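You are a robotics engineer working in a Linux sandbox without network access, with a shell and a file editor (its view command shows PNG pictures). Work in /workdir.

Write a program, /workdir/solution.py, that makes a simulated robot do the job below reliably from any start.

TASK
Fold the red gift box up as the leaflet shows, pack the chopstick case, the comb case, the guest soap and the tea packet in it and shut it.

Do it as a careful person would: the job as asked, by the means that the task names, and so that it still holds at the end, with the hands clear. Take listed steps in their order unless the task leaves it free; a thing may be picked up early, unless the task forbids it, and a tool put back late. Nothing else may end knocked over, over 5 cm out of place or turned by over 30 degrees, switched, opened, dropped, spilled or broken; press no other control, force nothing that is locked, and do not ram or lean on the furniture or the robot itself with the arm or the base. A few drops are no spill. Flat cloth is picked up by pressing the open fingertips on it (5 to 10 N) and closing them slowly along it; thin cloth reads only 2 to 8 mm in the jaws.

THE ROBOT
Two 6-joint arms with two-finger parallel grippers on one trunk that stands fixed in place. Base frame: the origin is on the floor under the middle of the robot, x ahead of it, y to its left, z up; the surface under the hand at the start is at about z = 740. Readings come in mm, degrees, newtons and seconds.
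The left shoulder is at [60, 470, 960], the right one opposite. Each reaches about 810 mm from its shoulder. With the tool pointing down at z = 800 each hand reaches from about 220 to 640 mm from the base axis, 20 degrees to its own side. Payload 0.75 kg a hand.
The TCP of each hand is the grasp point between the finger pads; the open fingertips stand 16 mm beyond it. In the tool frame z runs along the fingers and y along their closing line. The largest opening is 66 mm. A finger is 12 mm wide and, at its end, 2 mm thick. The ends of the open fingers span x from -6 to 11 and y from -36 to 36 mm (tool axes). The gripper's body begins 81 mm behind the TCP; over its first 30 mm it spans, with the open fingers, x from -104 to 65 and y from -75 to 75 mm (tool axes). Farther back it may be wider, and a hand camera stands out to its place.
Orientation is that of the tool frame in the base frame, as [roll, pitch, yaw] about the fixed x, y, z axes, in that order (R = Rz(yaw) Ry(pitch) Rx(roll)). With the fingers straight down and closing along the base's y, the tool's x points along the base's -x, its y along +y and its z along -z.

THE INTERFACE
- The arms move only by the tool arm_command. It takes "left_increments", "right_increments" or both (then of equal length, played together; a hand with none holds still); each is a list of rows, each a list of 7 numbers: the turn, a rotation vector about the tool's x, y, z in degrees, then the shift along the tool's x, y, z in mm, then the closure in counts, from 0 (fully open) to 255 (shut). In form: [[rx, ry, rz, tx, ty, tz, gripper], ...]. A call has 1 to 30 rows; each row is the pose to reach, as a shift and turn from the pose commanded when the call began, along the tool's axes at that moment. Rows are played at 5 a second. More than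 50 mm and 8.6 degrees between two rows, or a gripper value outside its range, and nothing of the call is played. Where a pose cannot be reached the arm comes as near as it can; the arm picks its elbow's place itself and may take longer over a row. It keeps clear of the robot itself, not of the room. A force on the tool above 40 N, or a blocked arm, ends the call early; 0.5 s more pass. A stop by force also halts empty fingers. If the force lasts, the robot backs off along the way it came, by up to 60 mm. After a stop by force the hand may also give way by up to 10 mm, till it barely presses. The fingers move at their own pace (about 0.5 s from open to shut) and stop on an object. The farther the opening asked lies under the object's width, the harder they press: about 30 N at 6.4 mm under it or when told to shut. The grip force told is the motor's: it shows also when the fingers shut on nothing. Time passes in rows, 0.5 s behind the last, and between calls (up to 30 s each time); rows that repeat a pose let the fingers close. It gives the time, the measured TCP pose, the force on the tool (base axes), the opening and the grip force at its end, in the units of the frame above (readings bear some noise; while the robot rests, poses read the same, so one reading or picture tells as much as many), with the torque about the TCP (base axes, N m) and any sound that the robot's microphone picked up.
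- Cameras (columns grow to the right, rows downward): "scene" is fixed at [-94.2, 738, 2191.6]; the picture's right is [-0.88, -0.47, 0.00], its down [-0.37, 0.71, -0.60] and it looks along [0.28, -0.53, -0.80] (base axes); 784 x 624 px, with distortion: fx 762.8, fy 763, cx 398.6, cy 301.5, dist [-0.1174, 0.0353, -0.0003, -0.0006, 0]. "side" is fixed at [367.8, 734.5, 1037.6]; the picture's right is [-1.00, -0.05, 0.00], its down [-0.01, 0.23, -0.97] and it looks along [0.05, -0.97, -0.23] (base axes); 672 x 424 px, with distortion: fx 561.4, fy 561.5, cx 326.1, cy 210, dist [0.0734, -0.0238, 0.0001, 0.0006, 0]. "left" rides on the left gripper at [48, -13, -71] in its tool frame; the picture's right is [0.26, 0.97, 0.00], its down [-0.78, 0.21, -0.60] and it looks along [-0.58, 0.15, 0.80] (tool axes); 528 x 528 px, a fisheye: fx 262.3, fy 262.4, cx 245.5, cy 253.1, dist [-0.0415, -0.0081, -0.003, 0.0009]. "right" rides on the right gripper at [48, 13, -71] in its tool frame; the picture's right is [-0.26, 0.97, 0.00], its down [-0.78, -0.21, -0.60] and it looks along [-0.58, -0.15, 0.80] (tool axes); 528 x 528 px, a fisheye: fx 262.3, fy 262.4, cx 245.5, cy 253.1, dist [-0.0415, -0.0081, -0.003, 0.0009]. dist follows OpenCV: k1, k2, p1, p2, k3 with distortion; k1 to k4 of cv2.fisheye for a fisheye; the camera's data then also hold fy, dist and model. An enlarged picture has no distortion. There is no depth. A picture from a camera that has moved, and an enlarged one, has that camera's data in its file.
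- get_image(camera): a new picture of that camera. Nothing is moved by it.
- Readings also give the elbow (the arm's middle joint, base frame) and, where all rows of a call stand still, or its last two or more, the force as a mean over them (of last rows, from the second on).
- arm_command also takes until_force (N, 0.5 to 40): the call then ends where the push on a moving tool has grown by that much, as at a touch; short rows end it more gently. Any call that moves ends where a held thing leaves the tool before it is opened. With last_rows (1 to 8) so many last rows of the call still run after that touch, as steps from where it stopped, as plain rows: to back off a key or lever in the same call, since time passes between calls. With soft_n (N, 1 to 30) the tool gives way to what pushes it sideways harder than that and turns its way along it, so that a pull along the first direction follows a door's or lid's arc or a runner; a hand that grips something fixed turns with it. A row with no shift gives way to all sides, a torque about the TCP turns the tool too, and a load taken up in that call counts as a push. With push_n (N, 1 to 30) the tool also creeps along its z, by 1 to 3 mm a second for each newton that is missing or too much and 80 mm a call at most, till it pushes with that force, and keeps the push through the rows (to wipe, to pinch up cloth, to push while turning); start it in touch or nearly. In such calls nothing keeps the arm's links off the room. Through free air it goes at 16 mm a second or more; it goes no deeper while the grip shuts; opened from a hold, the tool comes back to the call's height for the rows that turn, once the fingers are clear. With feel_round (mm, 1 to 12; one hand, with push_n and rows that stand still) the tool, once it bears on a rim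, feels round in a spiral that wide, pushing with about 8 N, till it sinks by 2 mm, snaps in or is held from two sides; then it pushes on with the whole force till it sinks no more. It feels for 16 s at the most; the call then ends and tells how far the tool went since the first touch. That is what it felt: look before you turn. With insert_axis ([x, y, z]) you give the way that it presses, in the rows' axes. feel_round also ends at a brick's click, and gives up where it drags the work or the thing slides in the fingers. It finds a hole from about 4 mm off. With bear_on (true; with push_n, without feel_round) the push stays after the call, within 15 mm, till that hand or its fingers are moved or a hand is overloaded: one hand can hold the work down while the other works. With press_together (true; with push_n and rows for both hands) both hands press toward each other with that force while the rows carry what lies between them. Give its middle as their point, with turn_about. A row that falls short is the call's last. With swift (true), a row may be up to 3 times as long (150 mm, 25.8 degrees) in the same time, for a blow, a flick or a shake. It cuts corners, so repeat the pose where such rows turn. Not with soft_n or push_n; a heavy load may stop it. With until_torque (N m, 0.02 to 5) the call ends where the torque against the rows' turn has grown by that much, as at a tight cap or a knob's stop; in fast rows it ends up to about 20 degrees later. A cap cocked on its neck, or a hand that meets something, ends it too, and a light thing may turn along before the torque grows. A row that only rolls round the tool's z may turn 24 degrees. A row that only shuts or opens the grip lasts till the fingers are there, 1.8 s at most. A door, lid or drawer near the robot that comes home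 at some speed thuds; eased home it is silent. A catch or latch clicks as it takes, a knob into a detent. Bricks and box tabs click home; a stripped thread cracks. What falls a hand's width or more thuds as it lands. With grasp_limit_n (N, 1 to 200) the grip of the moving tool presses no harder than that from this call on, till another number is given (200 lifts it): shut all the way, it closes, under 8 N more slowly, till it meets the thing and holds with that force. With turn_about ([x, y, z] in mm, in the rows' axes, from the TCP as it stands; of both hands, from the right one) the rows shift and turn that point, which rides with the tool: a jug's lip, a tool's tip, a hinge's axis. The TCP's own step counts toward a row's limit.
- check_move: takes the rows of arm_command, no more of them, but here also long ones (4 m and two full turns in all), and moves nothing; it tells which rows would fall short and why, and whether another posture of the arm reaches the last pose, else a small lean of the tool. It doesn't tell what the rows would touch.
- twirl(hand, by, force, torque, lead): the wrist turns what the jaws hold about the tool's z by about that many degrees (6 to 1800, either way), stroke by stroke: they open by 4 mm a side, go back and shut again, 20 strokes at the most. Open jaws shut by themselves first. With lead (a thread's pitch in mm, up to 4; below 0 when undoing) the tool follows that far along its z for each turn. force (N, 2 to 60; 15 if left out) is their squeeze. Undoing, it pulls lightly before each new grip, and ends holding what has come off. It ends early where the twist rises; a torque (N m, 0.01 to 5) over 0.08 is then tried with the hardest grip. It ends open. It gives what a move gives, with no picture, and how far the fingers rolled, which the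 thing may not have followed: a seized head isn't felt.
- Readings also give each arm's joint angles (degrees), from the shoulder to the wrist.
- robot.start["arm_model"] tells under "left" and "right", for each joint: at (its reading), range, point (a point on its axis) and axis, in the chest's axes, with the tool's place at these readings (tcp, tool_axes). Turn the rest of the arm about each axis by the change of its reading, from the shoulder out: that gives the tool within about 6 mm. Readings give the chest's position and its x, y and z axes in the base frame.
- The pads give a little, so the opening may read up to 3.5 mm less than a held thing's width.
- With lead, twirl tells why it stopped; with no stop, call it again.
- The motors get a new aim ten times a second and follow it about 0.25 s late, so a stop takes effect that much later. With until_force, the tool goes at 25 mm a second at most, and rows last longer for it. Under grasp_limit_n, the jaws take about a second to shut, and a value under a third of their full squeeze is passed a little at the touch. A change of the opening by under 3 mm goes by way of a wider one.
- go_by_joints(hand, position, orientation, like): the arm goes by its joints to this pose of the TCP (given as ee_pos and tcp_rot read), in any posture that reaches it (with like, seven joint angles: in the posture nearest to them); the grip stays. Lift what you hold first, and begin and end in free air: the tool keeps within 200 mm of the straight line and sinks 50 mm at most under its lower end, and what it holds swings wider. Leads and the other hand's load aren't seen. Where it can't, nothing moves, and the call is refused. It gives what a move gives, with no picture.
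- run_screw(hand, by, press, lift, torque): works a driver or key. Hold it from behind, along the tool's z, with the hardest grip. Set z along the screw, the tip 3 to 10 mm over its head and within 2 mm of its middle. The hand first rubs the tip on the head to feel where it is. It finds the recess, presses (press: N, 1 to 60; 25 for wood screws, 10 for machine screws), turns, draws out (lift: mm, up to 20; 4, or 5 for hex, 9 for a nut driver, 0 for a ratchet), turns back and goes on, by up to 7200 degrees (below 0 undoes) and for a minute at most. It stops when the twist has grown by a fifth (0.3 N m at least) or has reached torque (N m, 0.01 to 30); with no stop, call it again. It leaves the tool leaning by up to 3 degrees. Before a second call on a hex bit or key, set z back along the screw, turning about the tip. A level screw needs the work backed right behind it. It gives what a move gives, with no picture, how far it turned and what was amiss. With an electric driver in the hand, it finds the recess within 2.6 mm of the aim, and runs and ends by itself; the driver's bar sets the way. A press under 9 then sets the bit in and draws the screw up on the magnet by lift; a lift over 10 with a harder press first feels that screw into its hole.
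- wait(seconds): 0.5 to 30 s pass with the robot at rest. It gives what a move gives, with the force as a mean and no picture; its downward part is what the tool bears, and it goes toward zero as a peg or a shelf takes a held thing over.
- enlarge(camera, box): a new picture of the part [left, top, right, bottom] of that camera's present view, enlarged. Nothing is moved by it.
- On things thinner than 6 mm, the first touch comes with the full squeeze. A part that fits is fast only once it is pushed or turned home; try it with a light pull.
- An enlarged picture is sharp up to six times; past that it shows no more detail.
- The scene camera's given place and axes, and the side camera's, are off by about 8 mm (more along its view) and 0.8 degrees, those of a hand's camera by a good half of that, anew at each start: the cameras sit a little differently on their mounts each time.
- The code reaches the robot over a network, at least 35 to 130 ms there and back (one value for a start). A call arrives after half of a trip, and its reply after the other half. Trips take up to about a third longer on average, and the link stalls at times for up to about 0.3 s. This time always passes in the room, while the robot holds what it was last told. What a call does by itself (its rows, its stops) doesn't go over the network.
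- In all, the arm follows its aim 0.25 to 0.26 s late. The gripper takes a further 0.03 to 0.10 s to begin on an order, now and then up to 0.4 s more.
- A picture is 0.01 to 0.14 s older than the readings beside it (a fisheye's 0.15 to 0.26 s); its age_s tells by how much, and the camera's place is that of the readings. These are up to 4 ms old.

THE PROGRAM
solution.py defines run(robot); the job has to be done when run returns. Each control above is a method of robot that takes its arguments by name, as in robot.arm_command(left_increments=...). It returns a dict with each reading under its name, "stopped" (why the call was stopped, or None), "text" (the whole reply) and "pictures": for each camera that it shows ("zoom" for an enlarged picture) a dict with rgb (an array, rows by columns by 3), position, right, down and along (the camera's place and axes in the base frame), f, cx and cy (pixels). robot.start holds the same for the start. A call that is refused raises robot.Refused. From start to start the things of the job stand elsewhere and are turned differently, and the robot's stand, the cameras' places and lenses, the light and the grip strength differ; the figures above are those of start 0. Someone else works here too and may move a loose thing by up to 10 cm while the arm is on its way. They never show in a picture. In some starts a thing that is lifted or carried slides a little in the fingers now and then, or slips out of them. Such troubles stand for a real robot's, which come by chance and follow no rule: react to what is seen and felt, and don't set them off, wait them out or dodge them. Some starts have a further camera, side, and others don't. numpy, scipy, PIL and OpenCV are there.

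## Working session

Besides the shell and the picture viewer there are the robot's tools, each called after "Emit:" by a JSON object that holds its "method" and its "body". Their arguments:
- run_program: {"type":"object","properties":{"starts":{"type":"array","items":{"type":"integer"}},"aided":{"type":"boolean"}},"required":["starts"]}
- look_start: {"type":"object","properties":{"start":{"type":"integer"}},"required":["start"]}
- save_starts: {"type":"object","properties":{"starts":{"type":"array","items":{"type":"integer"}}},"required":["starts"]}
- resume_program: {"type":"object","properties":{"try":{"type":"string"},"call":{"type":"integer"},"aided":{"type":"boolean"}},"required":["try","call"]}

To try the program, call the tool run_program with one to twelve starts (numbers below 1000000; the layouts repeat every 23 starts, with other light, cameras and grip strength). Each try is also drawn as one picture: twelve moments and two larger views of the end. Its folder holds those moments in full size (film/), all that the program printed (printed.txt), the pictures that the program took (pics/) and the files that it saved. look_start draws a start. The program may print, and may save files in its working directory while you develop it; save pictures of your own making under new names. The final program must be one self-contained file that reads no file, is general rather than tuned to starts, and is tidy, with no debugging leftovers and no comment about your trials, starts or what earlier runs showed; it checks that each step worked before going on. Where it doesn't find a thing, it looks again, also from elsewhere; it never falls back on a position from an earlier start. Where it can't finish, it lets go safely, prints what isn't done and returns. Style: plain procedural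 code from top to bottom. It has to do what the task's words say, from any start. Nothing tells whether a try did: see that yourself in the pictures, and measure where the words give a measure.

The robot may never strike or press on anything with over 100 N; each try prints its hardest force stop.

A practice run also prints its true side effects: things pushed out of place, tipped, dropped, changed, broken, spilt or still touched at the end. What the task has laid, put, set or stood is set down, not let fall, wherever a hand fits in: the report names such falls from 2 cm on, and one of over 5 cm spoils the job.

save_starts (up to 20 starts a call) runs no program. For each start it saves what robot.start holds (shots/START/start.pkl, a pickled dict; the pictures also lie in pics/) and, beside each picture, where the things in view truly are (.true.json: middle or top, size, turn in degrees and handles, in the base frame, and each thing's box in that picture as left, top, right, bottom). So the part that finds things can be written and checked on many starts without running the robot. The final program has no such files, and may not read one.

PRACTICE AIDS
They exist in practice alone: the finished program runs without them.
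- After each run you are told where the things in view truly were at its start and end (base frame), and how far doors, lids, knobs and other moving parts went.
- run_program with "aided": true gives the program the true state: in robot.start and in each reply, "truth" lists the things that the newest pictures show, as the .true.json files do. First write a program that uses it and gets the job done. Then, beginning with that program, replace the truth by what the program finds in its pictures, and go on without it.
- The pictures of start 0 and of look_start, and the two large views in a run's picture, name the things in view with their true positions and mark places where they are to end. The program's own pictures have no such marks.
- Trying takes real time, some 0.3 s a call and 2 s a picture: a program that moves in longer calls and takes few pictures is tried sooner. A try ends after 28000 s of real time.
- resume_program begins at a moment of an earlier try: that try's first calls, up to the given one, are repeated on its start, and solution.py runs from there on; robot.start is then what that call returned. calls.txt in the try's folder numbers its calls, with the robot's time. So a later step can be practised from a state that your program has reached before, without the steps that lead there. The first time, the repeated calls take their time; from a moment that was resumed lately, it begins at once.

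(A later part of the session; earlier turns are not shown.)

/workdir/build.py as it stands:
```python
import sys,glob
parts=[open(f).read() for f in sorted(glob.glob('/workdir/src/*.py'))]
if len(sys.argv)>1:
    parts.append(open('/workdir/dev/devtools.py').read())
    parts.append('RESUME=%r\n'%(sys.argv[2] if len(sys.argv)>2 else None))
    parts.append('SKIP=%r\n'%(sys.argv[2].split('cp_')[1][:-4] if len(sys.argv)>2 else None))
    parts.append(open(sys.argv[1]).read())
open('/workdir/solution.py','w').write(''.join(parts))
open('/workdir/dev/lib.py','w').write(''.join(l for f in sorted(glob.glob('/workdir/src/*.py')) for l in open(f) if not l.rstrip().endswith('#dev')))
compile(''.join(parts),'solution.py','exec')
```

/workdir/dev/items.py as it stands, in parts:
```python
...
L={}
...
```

```bash
cd /workdir; cat dry.py; ls runs | tail -30; df -h . | tail -1; nproc; free -g
```

```text
"""Dry run of solution.py against a kinematics-only stand-in: crashes, reach, clearances. usage: dry.py start [panels]"""
import sys,os,pickle,runpy,json,glob,numpy as np
from scipy.spatial.transform import Rotation as Rot
sys.path.insert(0,'/workdir/dev'); import geo,cv2
os.makedirs('/tmp/dry',exist_ok=True); os.chdir('/tmp/dry')
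G=runpy.run_path('/workdir/solution.py'); G=G['run'].__globals__
start=int(sys.argv[1]) if len(sys.argv)>1 else 11
class Fake:
    class Refused(Exception): pass
    def __init__(s):
        s.start=pickle.load(open(f'/workdir/shots/{start}/start.pkl','rb')); s.t=0; s.last=dict(s.start)
        s.start['truth']=json.load(open(f'/workdir/shots/{start}/pics/000_scene.true.json'))['things']
    def reply(s,dt):
        s.t+=dt; r=dict(s.last,clock=s.t,text='',stopped=None,truth=[])
        for h,a in G['ARM'].items():
            q=a['aim']; p,R=G['chain'](h,q)[:2]; k=-G['SIDE'][h]
            r[h+'_ee_pos']=p.tolist(); r[h+'_tcp_rot']=Rot.from_matrix(R).as_euler('xyz',degrees=True).tolist()
            j=q*[k,1,1,k,1,k]; r[h+'_joint angles']=[j[0],j[1],0,*j[2:]]; r[h+'_finger_gap']=66*(1-a['grip']/255)
        return r
    def arm_command(s,**k):
        for h in ('left','right'):
            rows=k.get(h+'_increments')
            if rows:
                n=len(rows); assert n<=30; a=np.vstack([np.zeros(7),rows])
                assert np.linalg.norm(np.diff(a[:,3:6],axis=0),axis=1).max()<50
        return s.reply(n*0.2+0.6)
    def wait(s,seconds): return s.reply(seconds)
    def go_by_joints(s,hand,position,orientation,like=None):
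        G['ARM'][hand]['aim']=G['solve_joints'](hand,np.array(position),Rot.from_euler('xyz',orientation,degrees=True).as_matrix(),np.array([0,0,90,0,60,0]))
        return s.reply(2.4)
    def get_image(s,camera): s.t+=2; return dict(text='',pictures={camera:dict(s.start['pictures'][camera])})
    def enlarge(s,camera,box): s.t+=2; return dict(text='',pictures={'zoom':dict(s.start['pictures'][camera])})
f=Fake(); WORST={}; JR={}; SH=[]
play=G['play']
def hands_now(qs): return {h:(*G['tip_at'](h,qs[h]),66*(1-G['ARM'][h]['grip']/255)) for h in qs}
KEEP=np.zeros((640,1280),np.uint8)
def sweep(m):
    if 'k' not in sys.argv[2:] or m in ('','cal','slide') or m in G['ITEMS'] or m=='pack': return
    for n in geo.names:
        if n in geo.FIX or n=='leaflet': continue
        R,t=geo.POSE[n]; P=geo.G[n]@R.T+t; lim=740+32
        lo,hi=P[P[:,2]<lim],P[P[:,2]>=lim]
        if not len(lo): continue
        pts=[*lo]+[a+(b-a)*(lim-a[2])/(b[2]-a[2]) for a in lo for b in hi]
        px=np.int32([[640-p[1],800-p[0]] for p in pts]); cv2.fillConvexPoly(KEEP,cv2.convexHull(px),255)
def checked(rows,grips=None,*a,**k):
    ARM=G['ARM']; m=G['STATE'].get('mark','')
    for h,g in (grips or {}).items(): ARM[h]['grip']=g
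    last={h:ARM[h]['aim'] for h in ARM}
    N=max(len(r) for r in rows.values())
    for i in range(N):
        if G['STATE'].get('blend'): n,a0,a1=G['STATE']['blend']; G['BOX'][n]=a0+(a1-a0)*(i+1)/N
        qs={h:(rows[h][min(i,len(rows[h])-1)] if h in rows else ARM[h]['aim']) for h in ARM}
        for key,d in geo.clear(G['BOX'],hands_now(qs),20).items():
            if key[0][1:] in ('fp','fm') and (key[1]=='table' or key[1] in G['PANELS']) and ('f' not in sys.argv[2:] or {'L':'left','R':'right'}[key[0][0]] not in rows): continue
            if key[1] in G['PANELS'] and d>5: continue
            w=WORST.setdefault(m,{}); w[key]=min(w.get(key,99),d)
        sweep(m)
        for h in rows:
            JR.setdefault(m,{}).setdefault(h,[]).append(np.r_[qs[h],np.abs(qs[h]-last[h]).max()])
        last=qs
    return play(rows,grips,*a,**k)
G['play']=checked
def snap(label,*a,**k):
    im=geo.draw(G['BOX'],hands_now({h:G['ARM'][h]['aim'] for h in G['ARM']}),views=((180,90),(-90,0),(180,0)),scale=0.7,size=(270,260)); cv2.putText(im,str(label),(5,18),0,.6,(0,0,0),1); SH.append(im)
for n in ('where','truth','snaph','checkpoint','print','rep','repf'): G[n]=lambda *a,**k:None
G['snap']=snap
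G['take']=lambda c:None
sb=G['sync_box']; G['sync_box']=lambda *a: sb() if G['BOX']['x']==0 else None
G['calibrate']=G['touch_blank']=lambda h:(8,0)
G['DRY']=True
try: G['run'](f); print('dry ok, time',round(f.t))
finally:
    for m in JR:
        print(m,' '.join('%s/%s:%.0f'%(a,b.replace(' ',''),d) for (a,b),d in WORST.get(m,{}).items()),end='')
        for h,q in JR[m].items():
            q=np.array(q); w=[t for t,c in (('SH %d'%q[:,1].max(),q[:,1].max()>60),('ELBOW %d'%q[:,2].min(),q[:,2].min()<40),('PITCH %d'%q[:,4].min(),q[:,4].min()<27),('PITCH %d'%q[:,4].max(),q[:,4].max()>118),('SPIN %d'%np.abs(q[:,5]).max(),np.abs(q[:,5]).max()>160),('ROLL %d'%np.abs(q[:,3]).max(),np.abs(q[:,3]).max()>150),('STEP %d'%q[:,6].max(),q[:,6].max()>13)) if c]
            if w: print('  !!',h,*w,end='')
        print()
    if 'k' in sys.argv[2:]: cv2.imwrite('/workdir/pics/keep.png',KEEP)
    if SH:
        if len(SH)%2: SH.append(SH[0]*0)
        cv2.imwrite('/workdir/pics/g.png',np.vstack([np.hstack(SH[i:i+2]) for i in range(0,len(SH),2)]))
030_start9
031_start9
032_start9
033_start9
034_start9
035_start9
036_start9
037_start9
038_start9
039_start9
040_start9
041_start9
042_start9
043_start9
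044_start9
045_start9
046_start9
047_start17
047_start9
048_start9
049_start9
050_start9
051_start9
052_start9
053_start9
054_start9
055_start9
056_start9
057_start9
058_start9
/dev/vda        252G  2.0G   80G   3% /
2
               total        used        free      shared  buff/cache   available
Mem:               3           0           3           0           0           3
Swap:              0           0           0
```

```bash
cd /workdir; python3 dev/items.py; cat dev/items.py; cat dev/geo.py; cat sheet.py
```

```text
 0 box  388 -198 -19 |  323  181 z8 r390 a  4 t0|  525   72 z9 r612 a 64 t0|  441 -465 z8 r381 a-15 t0|  553 -480 z9 r493 a  4 t0|
 1 box  371 -160  -5 |  406  178 z8 r452 a 20 t0|  341  293 z9 r332 a 27 t0|  572 -459 z8 r512 a-77 t0|  559 -361 z9 r510 a-16 t0|
 2 box  402 -102 -37 |  324  193 z8 r382 a-79 t0|  502  108 z11 r571 a-67 t3|  300 -528 z8 r246 a-50 t0|  413 -440 z9 r354 a-36 t0|
 3 box  354 -122  29 |  342  250 z8 r357 a-13 t0|  521  156 z9 r557 a-52 t0|  422 -419 z8 r365 a  5 t0|  587 -398 z9 r531 a 14 t0|
 4 box  374 -106  27 |  261  217 z8 r323 a-35 t0|  610   84 z10 r671 a 75 t2|  298 -530 z8 r245 a 51 t0|  474 -404 z9 r419 a  3 t0|
 5 box  363 -113 -10 |  397  193 z8 r436 a 62 t0|  406  285 z9 r392 a 59 t0|  296 -409 z8 r243 a-89 t0|  441 -380 z9 r391 a 10 t0|
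 6 box  325  -95   3 |  380  208 z8 r413 a-79 t0|  544  100 z9 r609 a-58 t0|  463 -514 z8 r405 a-63 t0|  552 -351 z9 r506 a-13 t0|
 7 box  345  -85  30 |  396  224 z8 r416 a 29 t0|  518  134 z10 r568 a-11 t2|  282 -401 z8 r232 a-82 t0|  459 -384 z9 r408 a 68 t0|
 8 box  406 -130 -32 |  602   90 z8 r661 a  0 t0|  455  140 z9 r514 a-28 t0|  362 -393 z8 r311 a 62 t0|  682 -351 z9 r633 a  2 t0|
 9 box  362 -110  -2 |  322  215 z8 r365 a  0 t0|  538  106 z9 r600 a-54 t0|  309 -510 z8 r252 a 45 t0|  552 -375 z9 r501 a 87 t0|
10 box  369  -85  22 |  326  253 z8 r343 a 40 t0|  592  150 z9 r620 a-53 t0|  400 -446 z8 r340 a 41 t0|  592 -260 z9 r571 a 13 t0|
11 box  340  -68 -24 |  393  214 z8 r420 a-24 t0|  554  142 z9 r592 a-46 t0|  331 -492 z8 r271 a-73 t0|  572 -325 z9 r532 a-24 t0|
12 box  349 -140  32 |  331  254 z8 r346 a-87 t0|  525  131 z9 r575 a 60 t0|  529 -472 z8 r469 a-76 t0|  389 -413 z9 r333 a 52 t0|
13 box  344  -84  -8 |  555  127 z8 r602 a 88 t0|  390  191 z9 r432 a-69 t0|  496 -406 z8 r440 a 80 t0|  288 -428 z9 r231 a-49 t0|
14 box  356 -157 -30 |  342  232 z8 r369 a 22 t0|  573  113 z9 r624 a  4 t0|  288 -518 z8 r232 a 87 t0|  578 -415 z9 r520 a 29 t0|
15 box  353  -89 -27 |  365  226 z8 r390 a 57 t0|  584  107 z9 r637 a-24 t0|  396 -340 z8 r360 a 18 t0|  587 -325 z9 r546 a-59 t0|
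16 box  351 -118  -8 |  579  137 z8 r616 a 86 t0|  293  176 z9 r375 a 26 t0|  437 -411 z8 r381 a  0 t0|  473 -508 z9 r414 a 67 t0|
17 box  377  -44 -21 |  419  248 z8 r422 a 88 t0|  535  134 z9 r581 a-18 t0|  341 -398 z8 r290 a 80 t0|  544 -312 z9 r509 a-11 t0|
18 box  355  -90 -29 |  388  246 z8 r397 a 34 t0|  577  145 z9 r610 a 75 t0|  558 -391 z8 r504 a-18 t0|  335 -456 z9 r275 a-19 t0|
19 box  340 -159 -22 |  463  164 z8 r506 a-30 t0|  601  106 z9 r652 a 69 t0|  558 -307 z10 r523 a -1 t0|  585 -427 z9 r526 a-58 t0|
20 box  368 -181 -13 |  363  216 z8 r395 a -4 t0|  604   91 z9 r663 a 28 t0|  435 -442 z8 r376 a 36 t0|  589 -301 z11 r555 a  8 t0|
21 box  362 -182  33 |  386  152 z8 r455 a 41 t0|  333  262 z9 r343 a 32 t0|  308 -419 z8 r253 a-43 t0|  590 -396 z9 r535 a 57 t0|
22 box  370  -95  31 |  339  176 z8 r405 a 53 t0|  451  260 z9 r443 a-60 t0|  590 -310 z8 r553 a-69 t0|  350 -512 z9 r293 a 11 t0|
{'name': 'chopstick case', 'centre': [322.0, 215.0, 748.0], 'size': [140.0, 26.0, 17.0], 'yaw': -45.0, 'tilt': 0, 'foot_top_z': [740.0, 757.0], 'box': [304, 148, 390, 212]} {'name': 'guest soap', 'centre': [538.0, 106.0, 749.0], 'size': [62.0, 40.0, 18.0], 'yaw': 88.0, 'tilt': 0, 'foot_top_z': [740.0, 758.0], 'box': [229, 259, 267, 286]} {'name': 'comb case', 'centre': [309.0, -510.0, 748.0], 'size': [85.0, 36.0, 16.0], 'yaw': -144.0, 'tilt': 0, 'foot_top_z': [740.0, 756.0], 'box': [-18, 109, 9, 155]} {'name': 'tea packet', 'centre': [552.0, -375.0, 749.0], 'size': [58.0, 42.0, 18.0], 'yaw': 98.0, 'tilt': 0, 'foot_top_z': [740.0, 758.0]}
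import json,glob,numpy as np
L={}
for s in range(23):
    T={}
    for f in glob.glob('/workdir/shots/%d/pics/*.true.json'%s):
        d=json.load(open(f)); d=d if isinstance(d,list) else d.get('things',d)
        for t in d: T[t['name']]=t
    L[s]=T
if __name__=='__main__':
  for s,T in L.items():
    b=T['red gift box']; o='%2d box %4d %4d %3d |'%(s,*b['centre'][:2],b['yaw']+90)
    for n,sy in (('chopstick case',470),('guest soap',470),('comb case',-470),('tea packet',-470)):
        t=T.get(n)
        if not t: o+=' ??? |'; continue
        x,y,z=t['centre']; az=np.degrees(np.arctan2(y-sy,x-60))
        o+=' %4d %4d z%d r%3d a%3d t%d|'%(x,y,z-740,np.hypot(x-60,y-sy),(t['yaw']-az+90)%180-90,t.get('tilt',0))
    print(o)
  print(L[9]['chopstick case'],L[9]['guest soap'],L[9]['comb case'],L[9]['tea packet'])
"""Clearances between grippers, panels and fixed things (MuJoCo used only as a distance engine)."""
import sys,numpy as np,mujoco,cv2
sys.path.insert(0,'/workdir/dev')
import lib
from scipy.spatial.transform import Rotation as Rot
from scipy.spatial import ConvexHull
def boxv(x0,x1,y0,y1,d0,d1): return [(x,y,-d) for x in (x0,x1) for y in (y0,y1) for d in (d0,d1)]
def finger(s):
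    sec=[(0,5,1.5),(46,21.5,22),(66,28,27),(88,22,27)]
    return [(a*w,s*y,-d) for d,w,t in sec for a in (-1,1) for y in (0,t)]
def pieces(h):
    s=lib.SIDE[h]
    return {'fp':finger(1),'fm':finger(-1),'rail':boxv(-23,17,-76,76,88,118),'wrist':boxv(-33,27,-36,36,118,235),
      'fish':boxv(15,62,-13*s-13,-13*s+13,85,112),'dummy':boxv(-113,-65,-23,23,115,158),'strut':boxv(-70,-20,-12,12,125,160)}
def hull(pts): return np.array(pts,float)
G={}
for h in lib.SIDE:
    for n,v in pieces(h).items(): G[h[0].upper()+n]=hull(v)
    G[h[0].upper()+'fore']=hull([(x,y,z) for x in (0,300) for y in (-24,24) for z in (-24,24)])
for n,p in lib.PANELS.items(): G[n]=hull([(u,v,w) for u,v in p[3] for w in (-.75,.75)])
FIX={'table':(215,900,-800,800,700,740),'plate':(-200,183,-604,604,790,832),'post1':(314,336,284,306,740,820),'post2':(404,426,284,306,740,820),'board':(525,560,220,400,740,885)}
for n,(a,b,c,d,e,f) in FIX.items(): G[n]=hull([(x,y,z) for x in (a,b) for y in (c,d) for z in (e,f)])
G['leaflet']=hull([(x,y,z) for y in (-290,200) for x,z in ((655,740),(670,740),(770,1060),(785,1060))])
names=list(G)
xml='<mujoco><asset>'+''.join('<mesh name="m%d" vertex="%s"/>'%(i,' '.join('%g'%x for x in G[n].ravel()/1000)) for i,n in enumerate(names))+'</asset><worldbody>'+''.join('<body mocap="true"><geom type="mesh" mesh="m%d"/></body>'%i for i in range(len(names)))+'</worldbody></mujoco>'
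M=mujoco.MjModel.from_xml_string(xml); D=mujoco.MjData(M); POSE={n:(np.eye(3),np.zeros(3)) for n in names}
def put(n,R,t):
    i=names.index(n); POSE[n]=(R,t); D.mocap_pos[i]=t/1000; D.mocap_quat[i]=np.roll(Rot.from_matrix(R).as_quat(),1)
def pose(box,hands):
    Q,c=box.get('tip',(np.eye(3),np.zeros(3)))
    for n,(R,t) in lib.frames(box).items(): put(n,Q@R,c+Q@(t-c))
    for h,(p,R,gap) in hands.items():
        k=h[0].upper()
        for n in pieces(h): put(k+n,R,p+R@np.array([0,{'fp':gap/2,'fm':-gap/2}.get(n,0),0]))
        q=lib.solve_joints(h,p-R@lib.TIP,R,lib.vec(0,0,90,0,60,0))
        if q is None: put(k+'fore',np.eye(3),lib.vec(0,0,3000)); continue
        pts=lib.chain(h,q)[2]; a=lib.unit(pts[4]-pts[2]); b=lib.unit(np.cross(lib.Z,a)); put(k+'fore',np.stack([a,b,np.cross(a,b)],1),pts[2])
    mujoco.mj_kinematics(M,D)
def clear(box,hands,limit=25,panels=True):
    pose(box,hands); out={}
    own={h:[n for n in names if n[0]==h[0].upper()] for h in hands}
    pairs=[(a,b) for h in hands for a in own[h] for b in list(FIX)+['leaflet']+(list(lib.PANELS) if panels else [])]
    if len(hands)==2: pairs+=[(a,b) for a in own['left'] for b in own['right']]
    for a,b in pairs:
        i,j=names.index(a),names.index(b)
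        if np.linalg.norm(D.geom_xpos[i]-D.geom_xpos[j])>M.geom_rbound[i]+M.geom_rbound[j]+limit/1000: continue
        d=mujoco.mj_geomDistance(M,D,i,j,limit/1000,None)*1000
        if d<limit-1e-6 and d!=0: out[a,b]=d
    return out
def draw(box,hands,views=((0,90),(90,0),(180,0)),scale=1.1,size=(500,420),centre=None):
    pose(box,hands); ims=[]; c=np.array([box['x']+20,box['y'],830]) if centre is None else centre
    for az,el in views:
        a,e=np.radians([az,el]); f=-np.array([np.cos(a)*np.cos(e),np.sin(a)*np.cos(e),np.sin(e)]); r=np.array([-np.sin(a),np.cos(a),0]); u=np.cross(r,f)
        im=np.full((size[1],size[0],3),245,np.uint8); items=[]
        for n in names:
            if n[0] in 'LR' and {'L':'left','R':'right'}[n[0]] not in hands: continue
            R,t=POSE[n]; P=G[n]@R.T+t-c; items.append((-1e9*(n=='table')-(P@f).mean(),n,np.stack([P@r,-P@u],1)*scale+np.array(size)/2))
        for _,n,P in sorted(items,key=lambda x:x[0]):
            H=cv2.convexHull(np.int32(P*8)); col=(60,60,220) if n in lib.PANELS else (200,120,40) if n[0]=='L' else (60,160,60) if n[0]=='R' else (170,170,170)
            o=im.copy(); cv2.fillConvexPoly(o,H,col,cv2.LINE_AA,3); im=cv2.addWeighted(o,.35,im,.65,0); cv2.polylines(im,[H],True,tuple(x//2 for x in col),1,cv2.LINE_AA,3)
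        ims.append(im)
    return np.hstack(ims)
import sys,glob,cv2,numpy as np
run=sys.argv[1]; cols=int(sys.argv[2]) if len(sys.argv)>2 else 4; a=int(sys.argv[3]) if len(sys.argv)>3 else 0; b=int(sys.argv[4]) if len(sys.argv)>4 else 999
d=sorted(glob.glob('/workdir/runs/*'+run+'*'))[-1]
fs=sorted(glob.glob(d+'/snap_*.jpg'))[a:b]; w=min(784,1600//cols); h=int(w*0.78)
ims=[cv2.resize(cv2.imread(f),(w,h),interpolation=cv2.INTER_AREA) for f in fs]
while len(ims)%cols: ims.append(np.zeros((h,w,3),np.uint8))
cv2.imwrite('/workdir/pics/v.png',np.vstack([np.hstack(ims[i:i+cols]) for i in range(0,len(ims),cols)])); print(d,len(fs))
```

```bash
cd /workdir; python3 build.py dev/y1.py; python3 dry.py 9 k | tail -5; cat > dev/conf.py <<'E'
import sys; sys.path.insert(0,'/workdir/dev')
import cv2,numpy as np
from items import L
K=cv2.imread('/workdir/pics/keep.png',0); D=cv2.distanceTransform(255-K,cv2.DIST_L2,5)
for s,T in L.items():
    o='%2d'%s
    for n in ('chopstick case','guest soap','comb case','tea packet'):
        t=T[n]; m=np.zeros_like(K); a=np.radians(t['yaw']); c=np.array(t['centre'][:2]); e=np.array([np.cos(a),np.sin(a)]); f=np.array([-e[1],e[0]])
        P=[c+i*e*t['size'][0]/2+j*f*t['size'][1]/2 for i,j in ((1,1),(1,-1),(-1,-1),(-1,1))]
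        cv2.fillConvexPoly(m,np.int32([[640-p[1],800-p[0]] for p in P]),255)
        o+='  %s %3d'%(n[:4],D[m>0].min())
    print(o)
E
python3 dev/conf.py
```

```text
steer 50 
steer 40 
steer 30 
steer 18 
press 
 0  chop   0  gues   6  comb  28  tea   69
 1  chop   0  gues  94  comb  42  tea    0
 2  chop  19  gues   0  comb 132  tea   20
 3  chop  11  gues  12  comb   0  tea   10
 4  chop  51  gues  15  comb 136  tea    0
 5  chop   0  gues  75  comb  47  tea    0
 6  chop   0  gues  18  comb  45  tea    0
 7  chop  23  gues   1  comb  59  tea    0
 8  chop  33  gues   0  comb   0  tea   81
 9  chop   0  gues  25  comb 114  tea    0
10  chop  64  gues  68  comb  21  tea    0
11  chop   0  gues  41  comb  88  tea    0
12  chop  50  gues   8  comb  39  tea   17
13  chop  18  gues   0  comb   7  tea   72
14  chop  22  gues  33  comb 127  tea   21
15  chop  29  gues  21  comb   0  tea    0
16  chop  23  gues  22  comb   0  tea   50
17  chop   6  gues  15  comb   0  tea    0
18  chop  53  gues  57  comb   0  tea   75
19  chop   0  gues  23  comb   0  tea   26
20  chop   0  gues  24  comb   0  tea    0
21  chop   0  gues  63  comb  54  tea   13
22  chop   0  gues  49  comb   0  tea  108
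```

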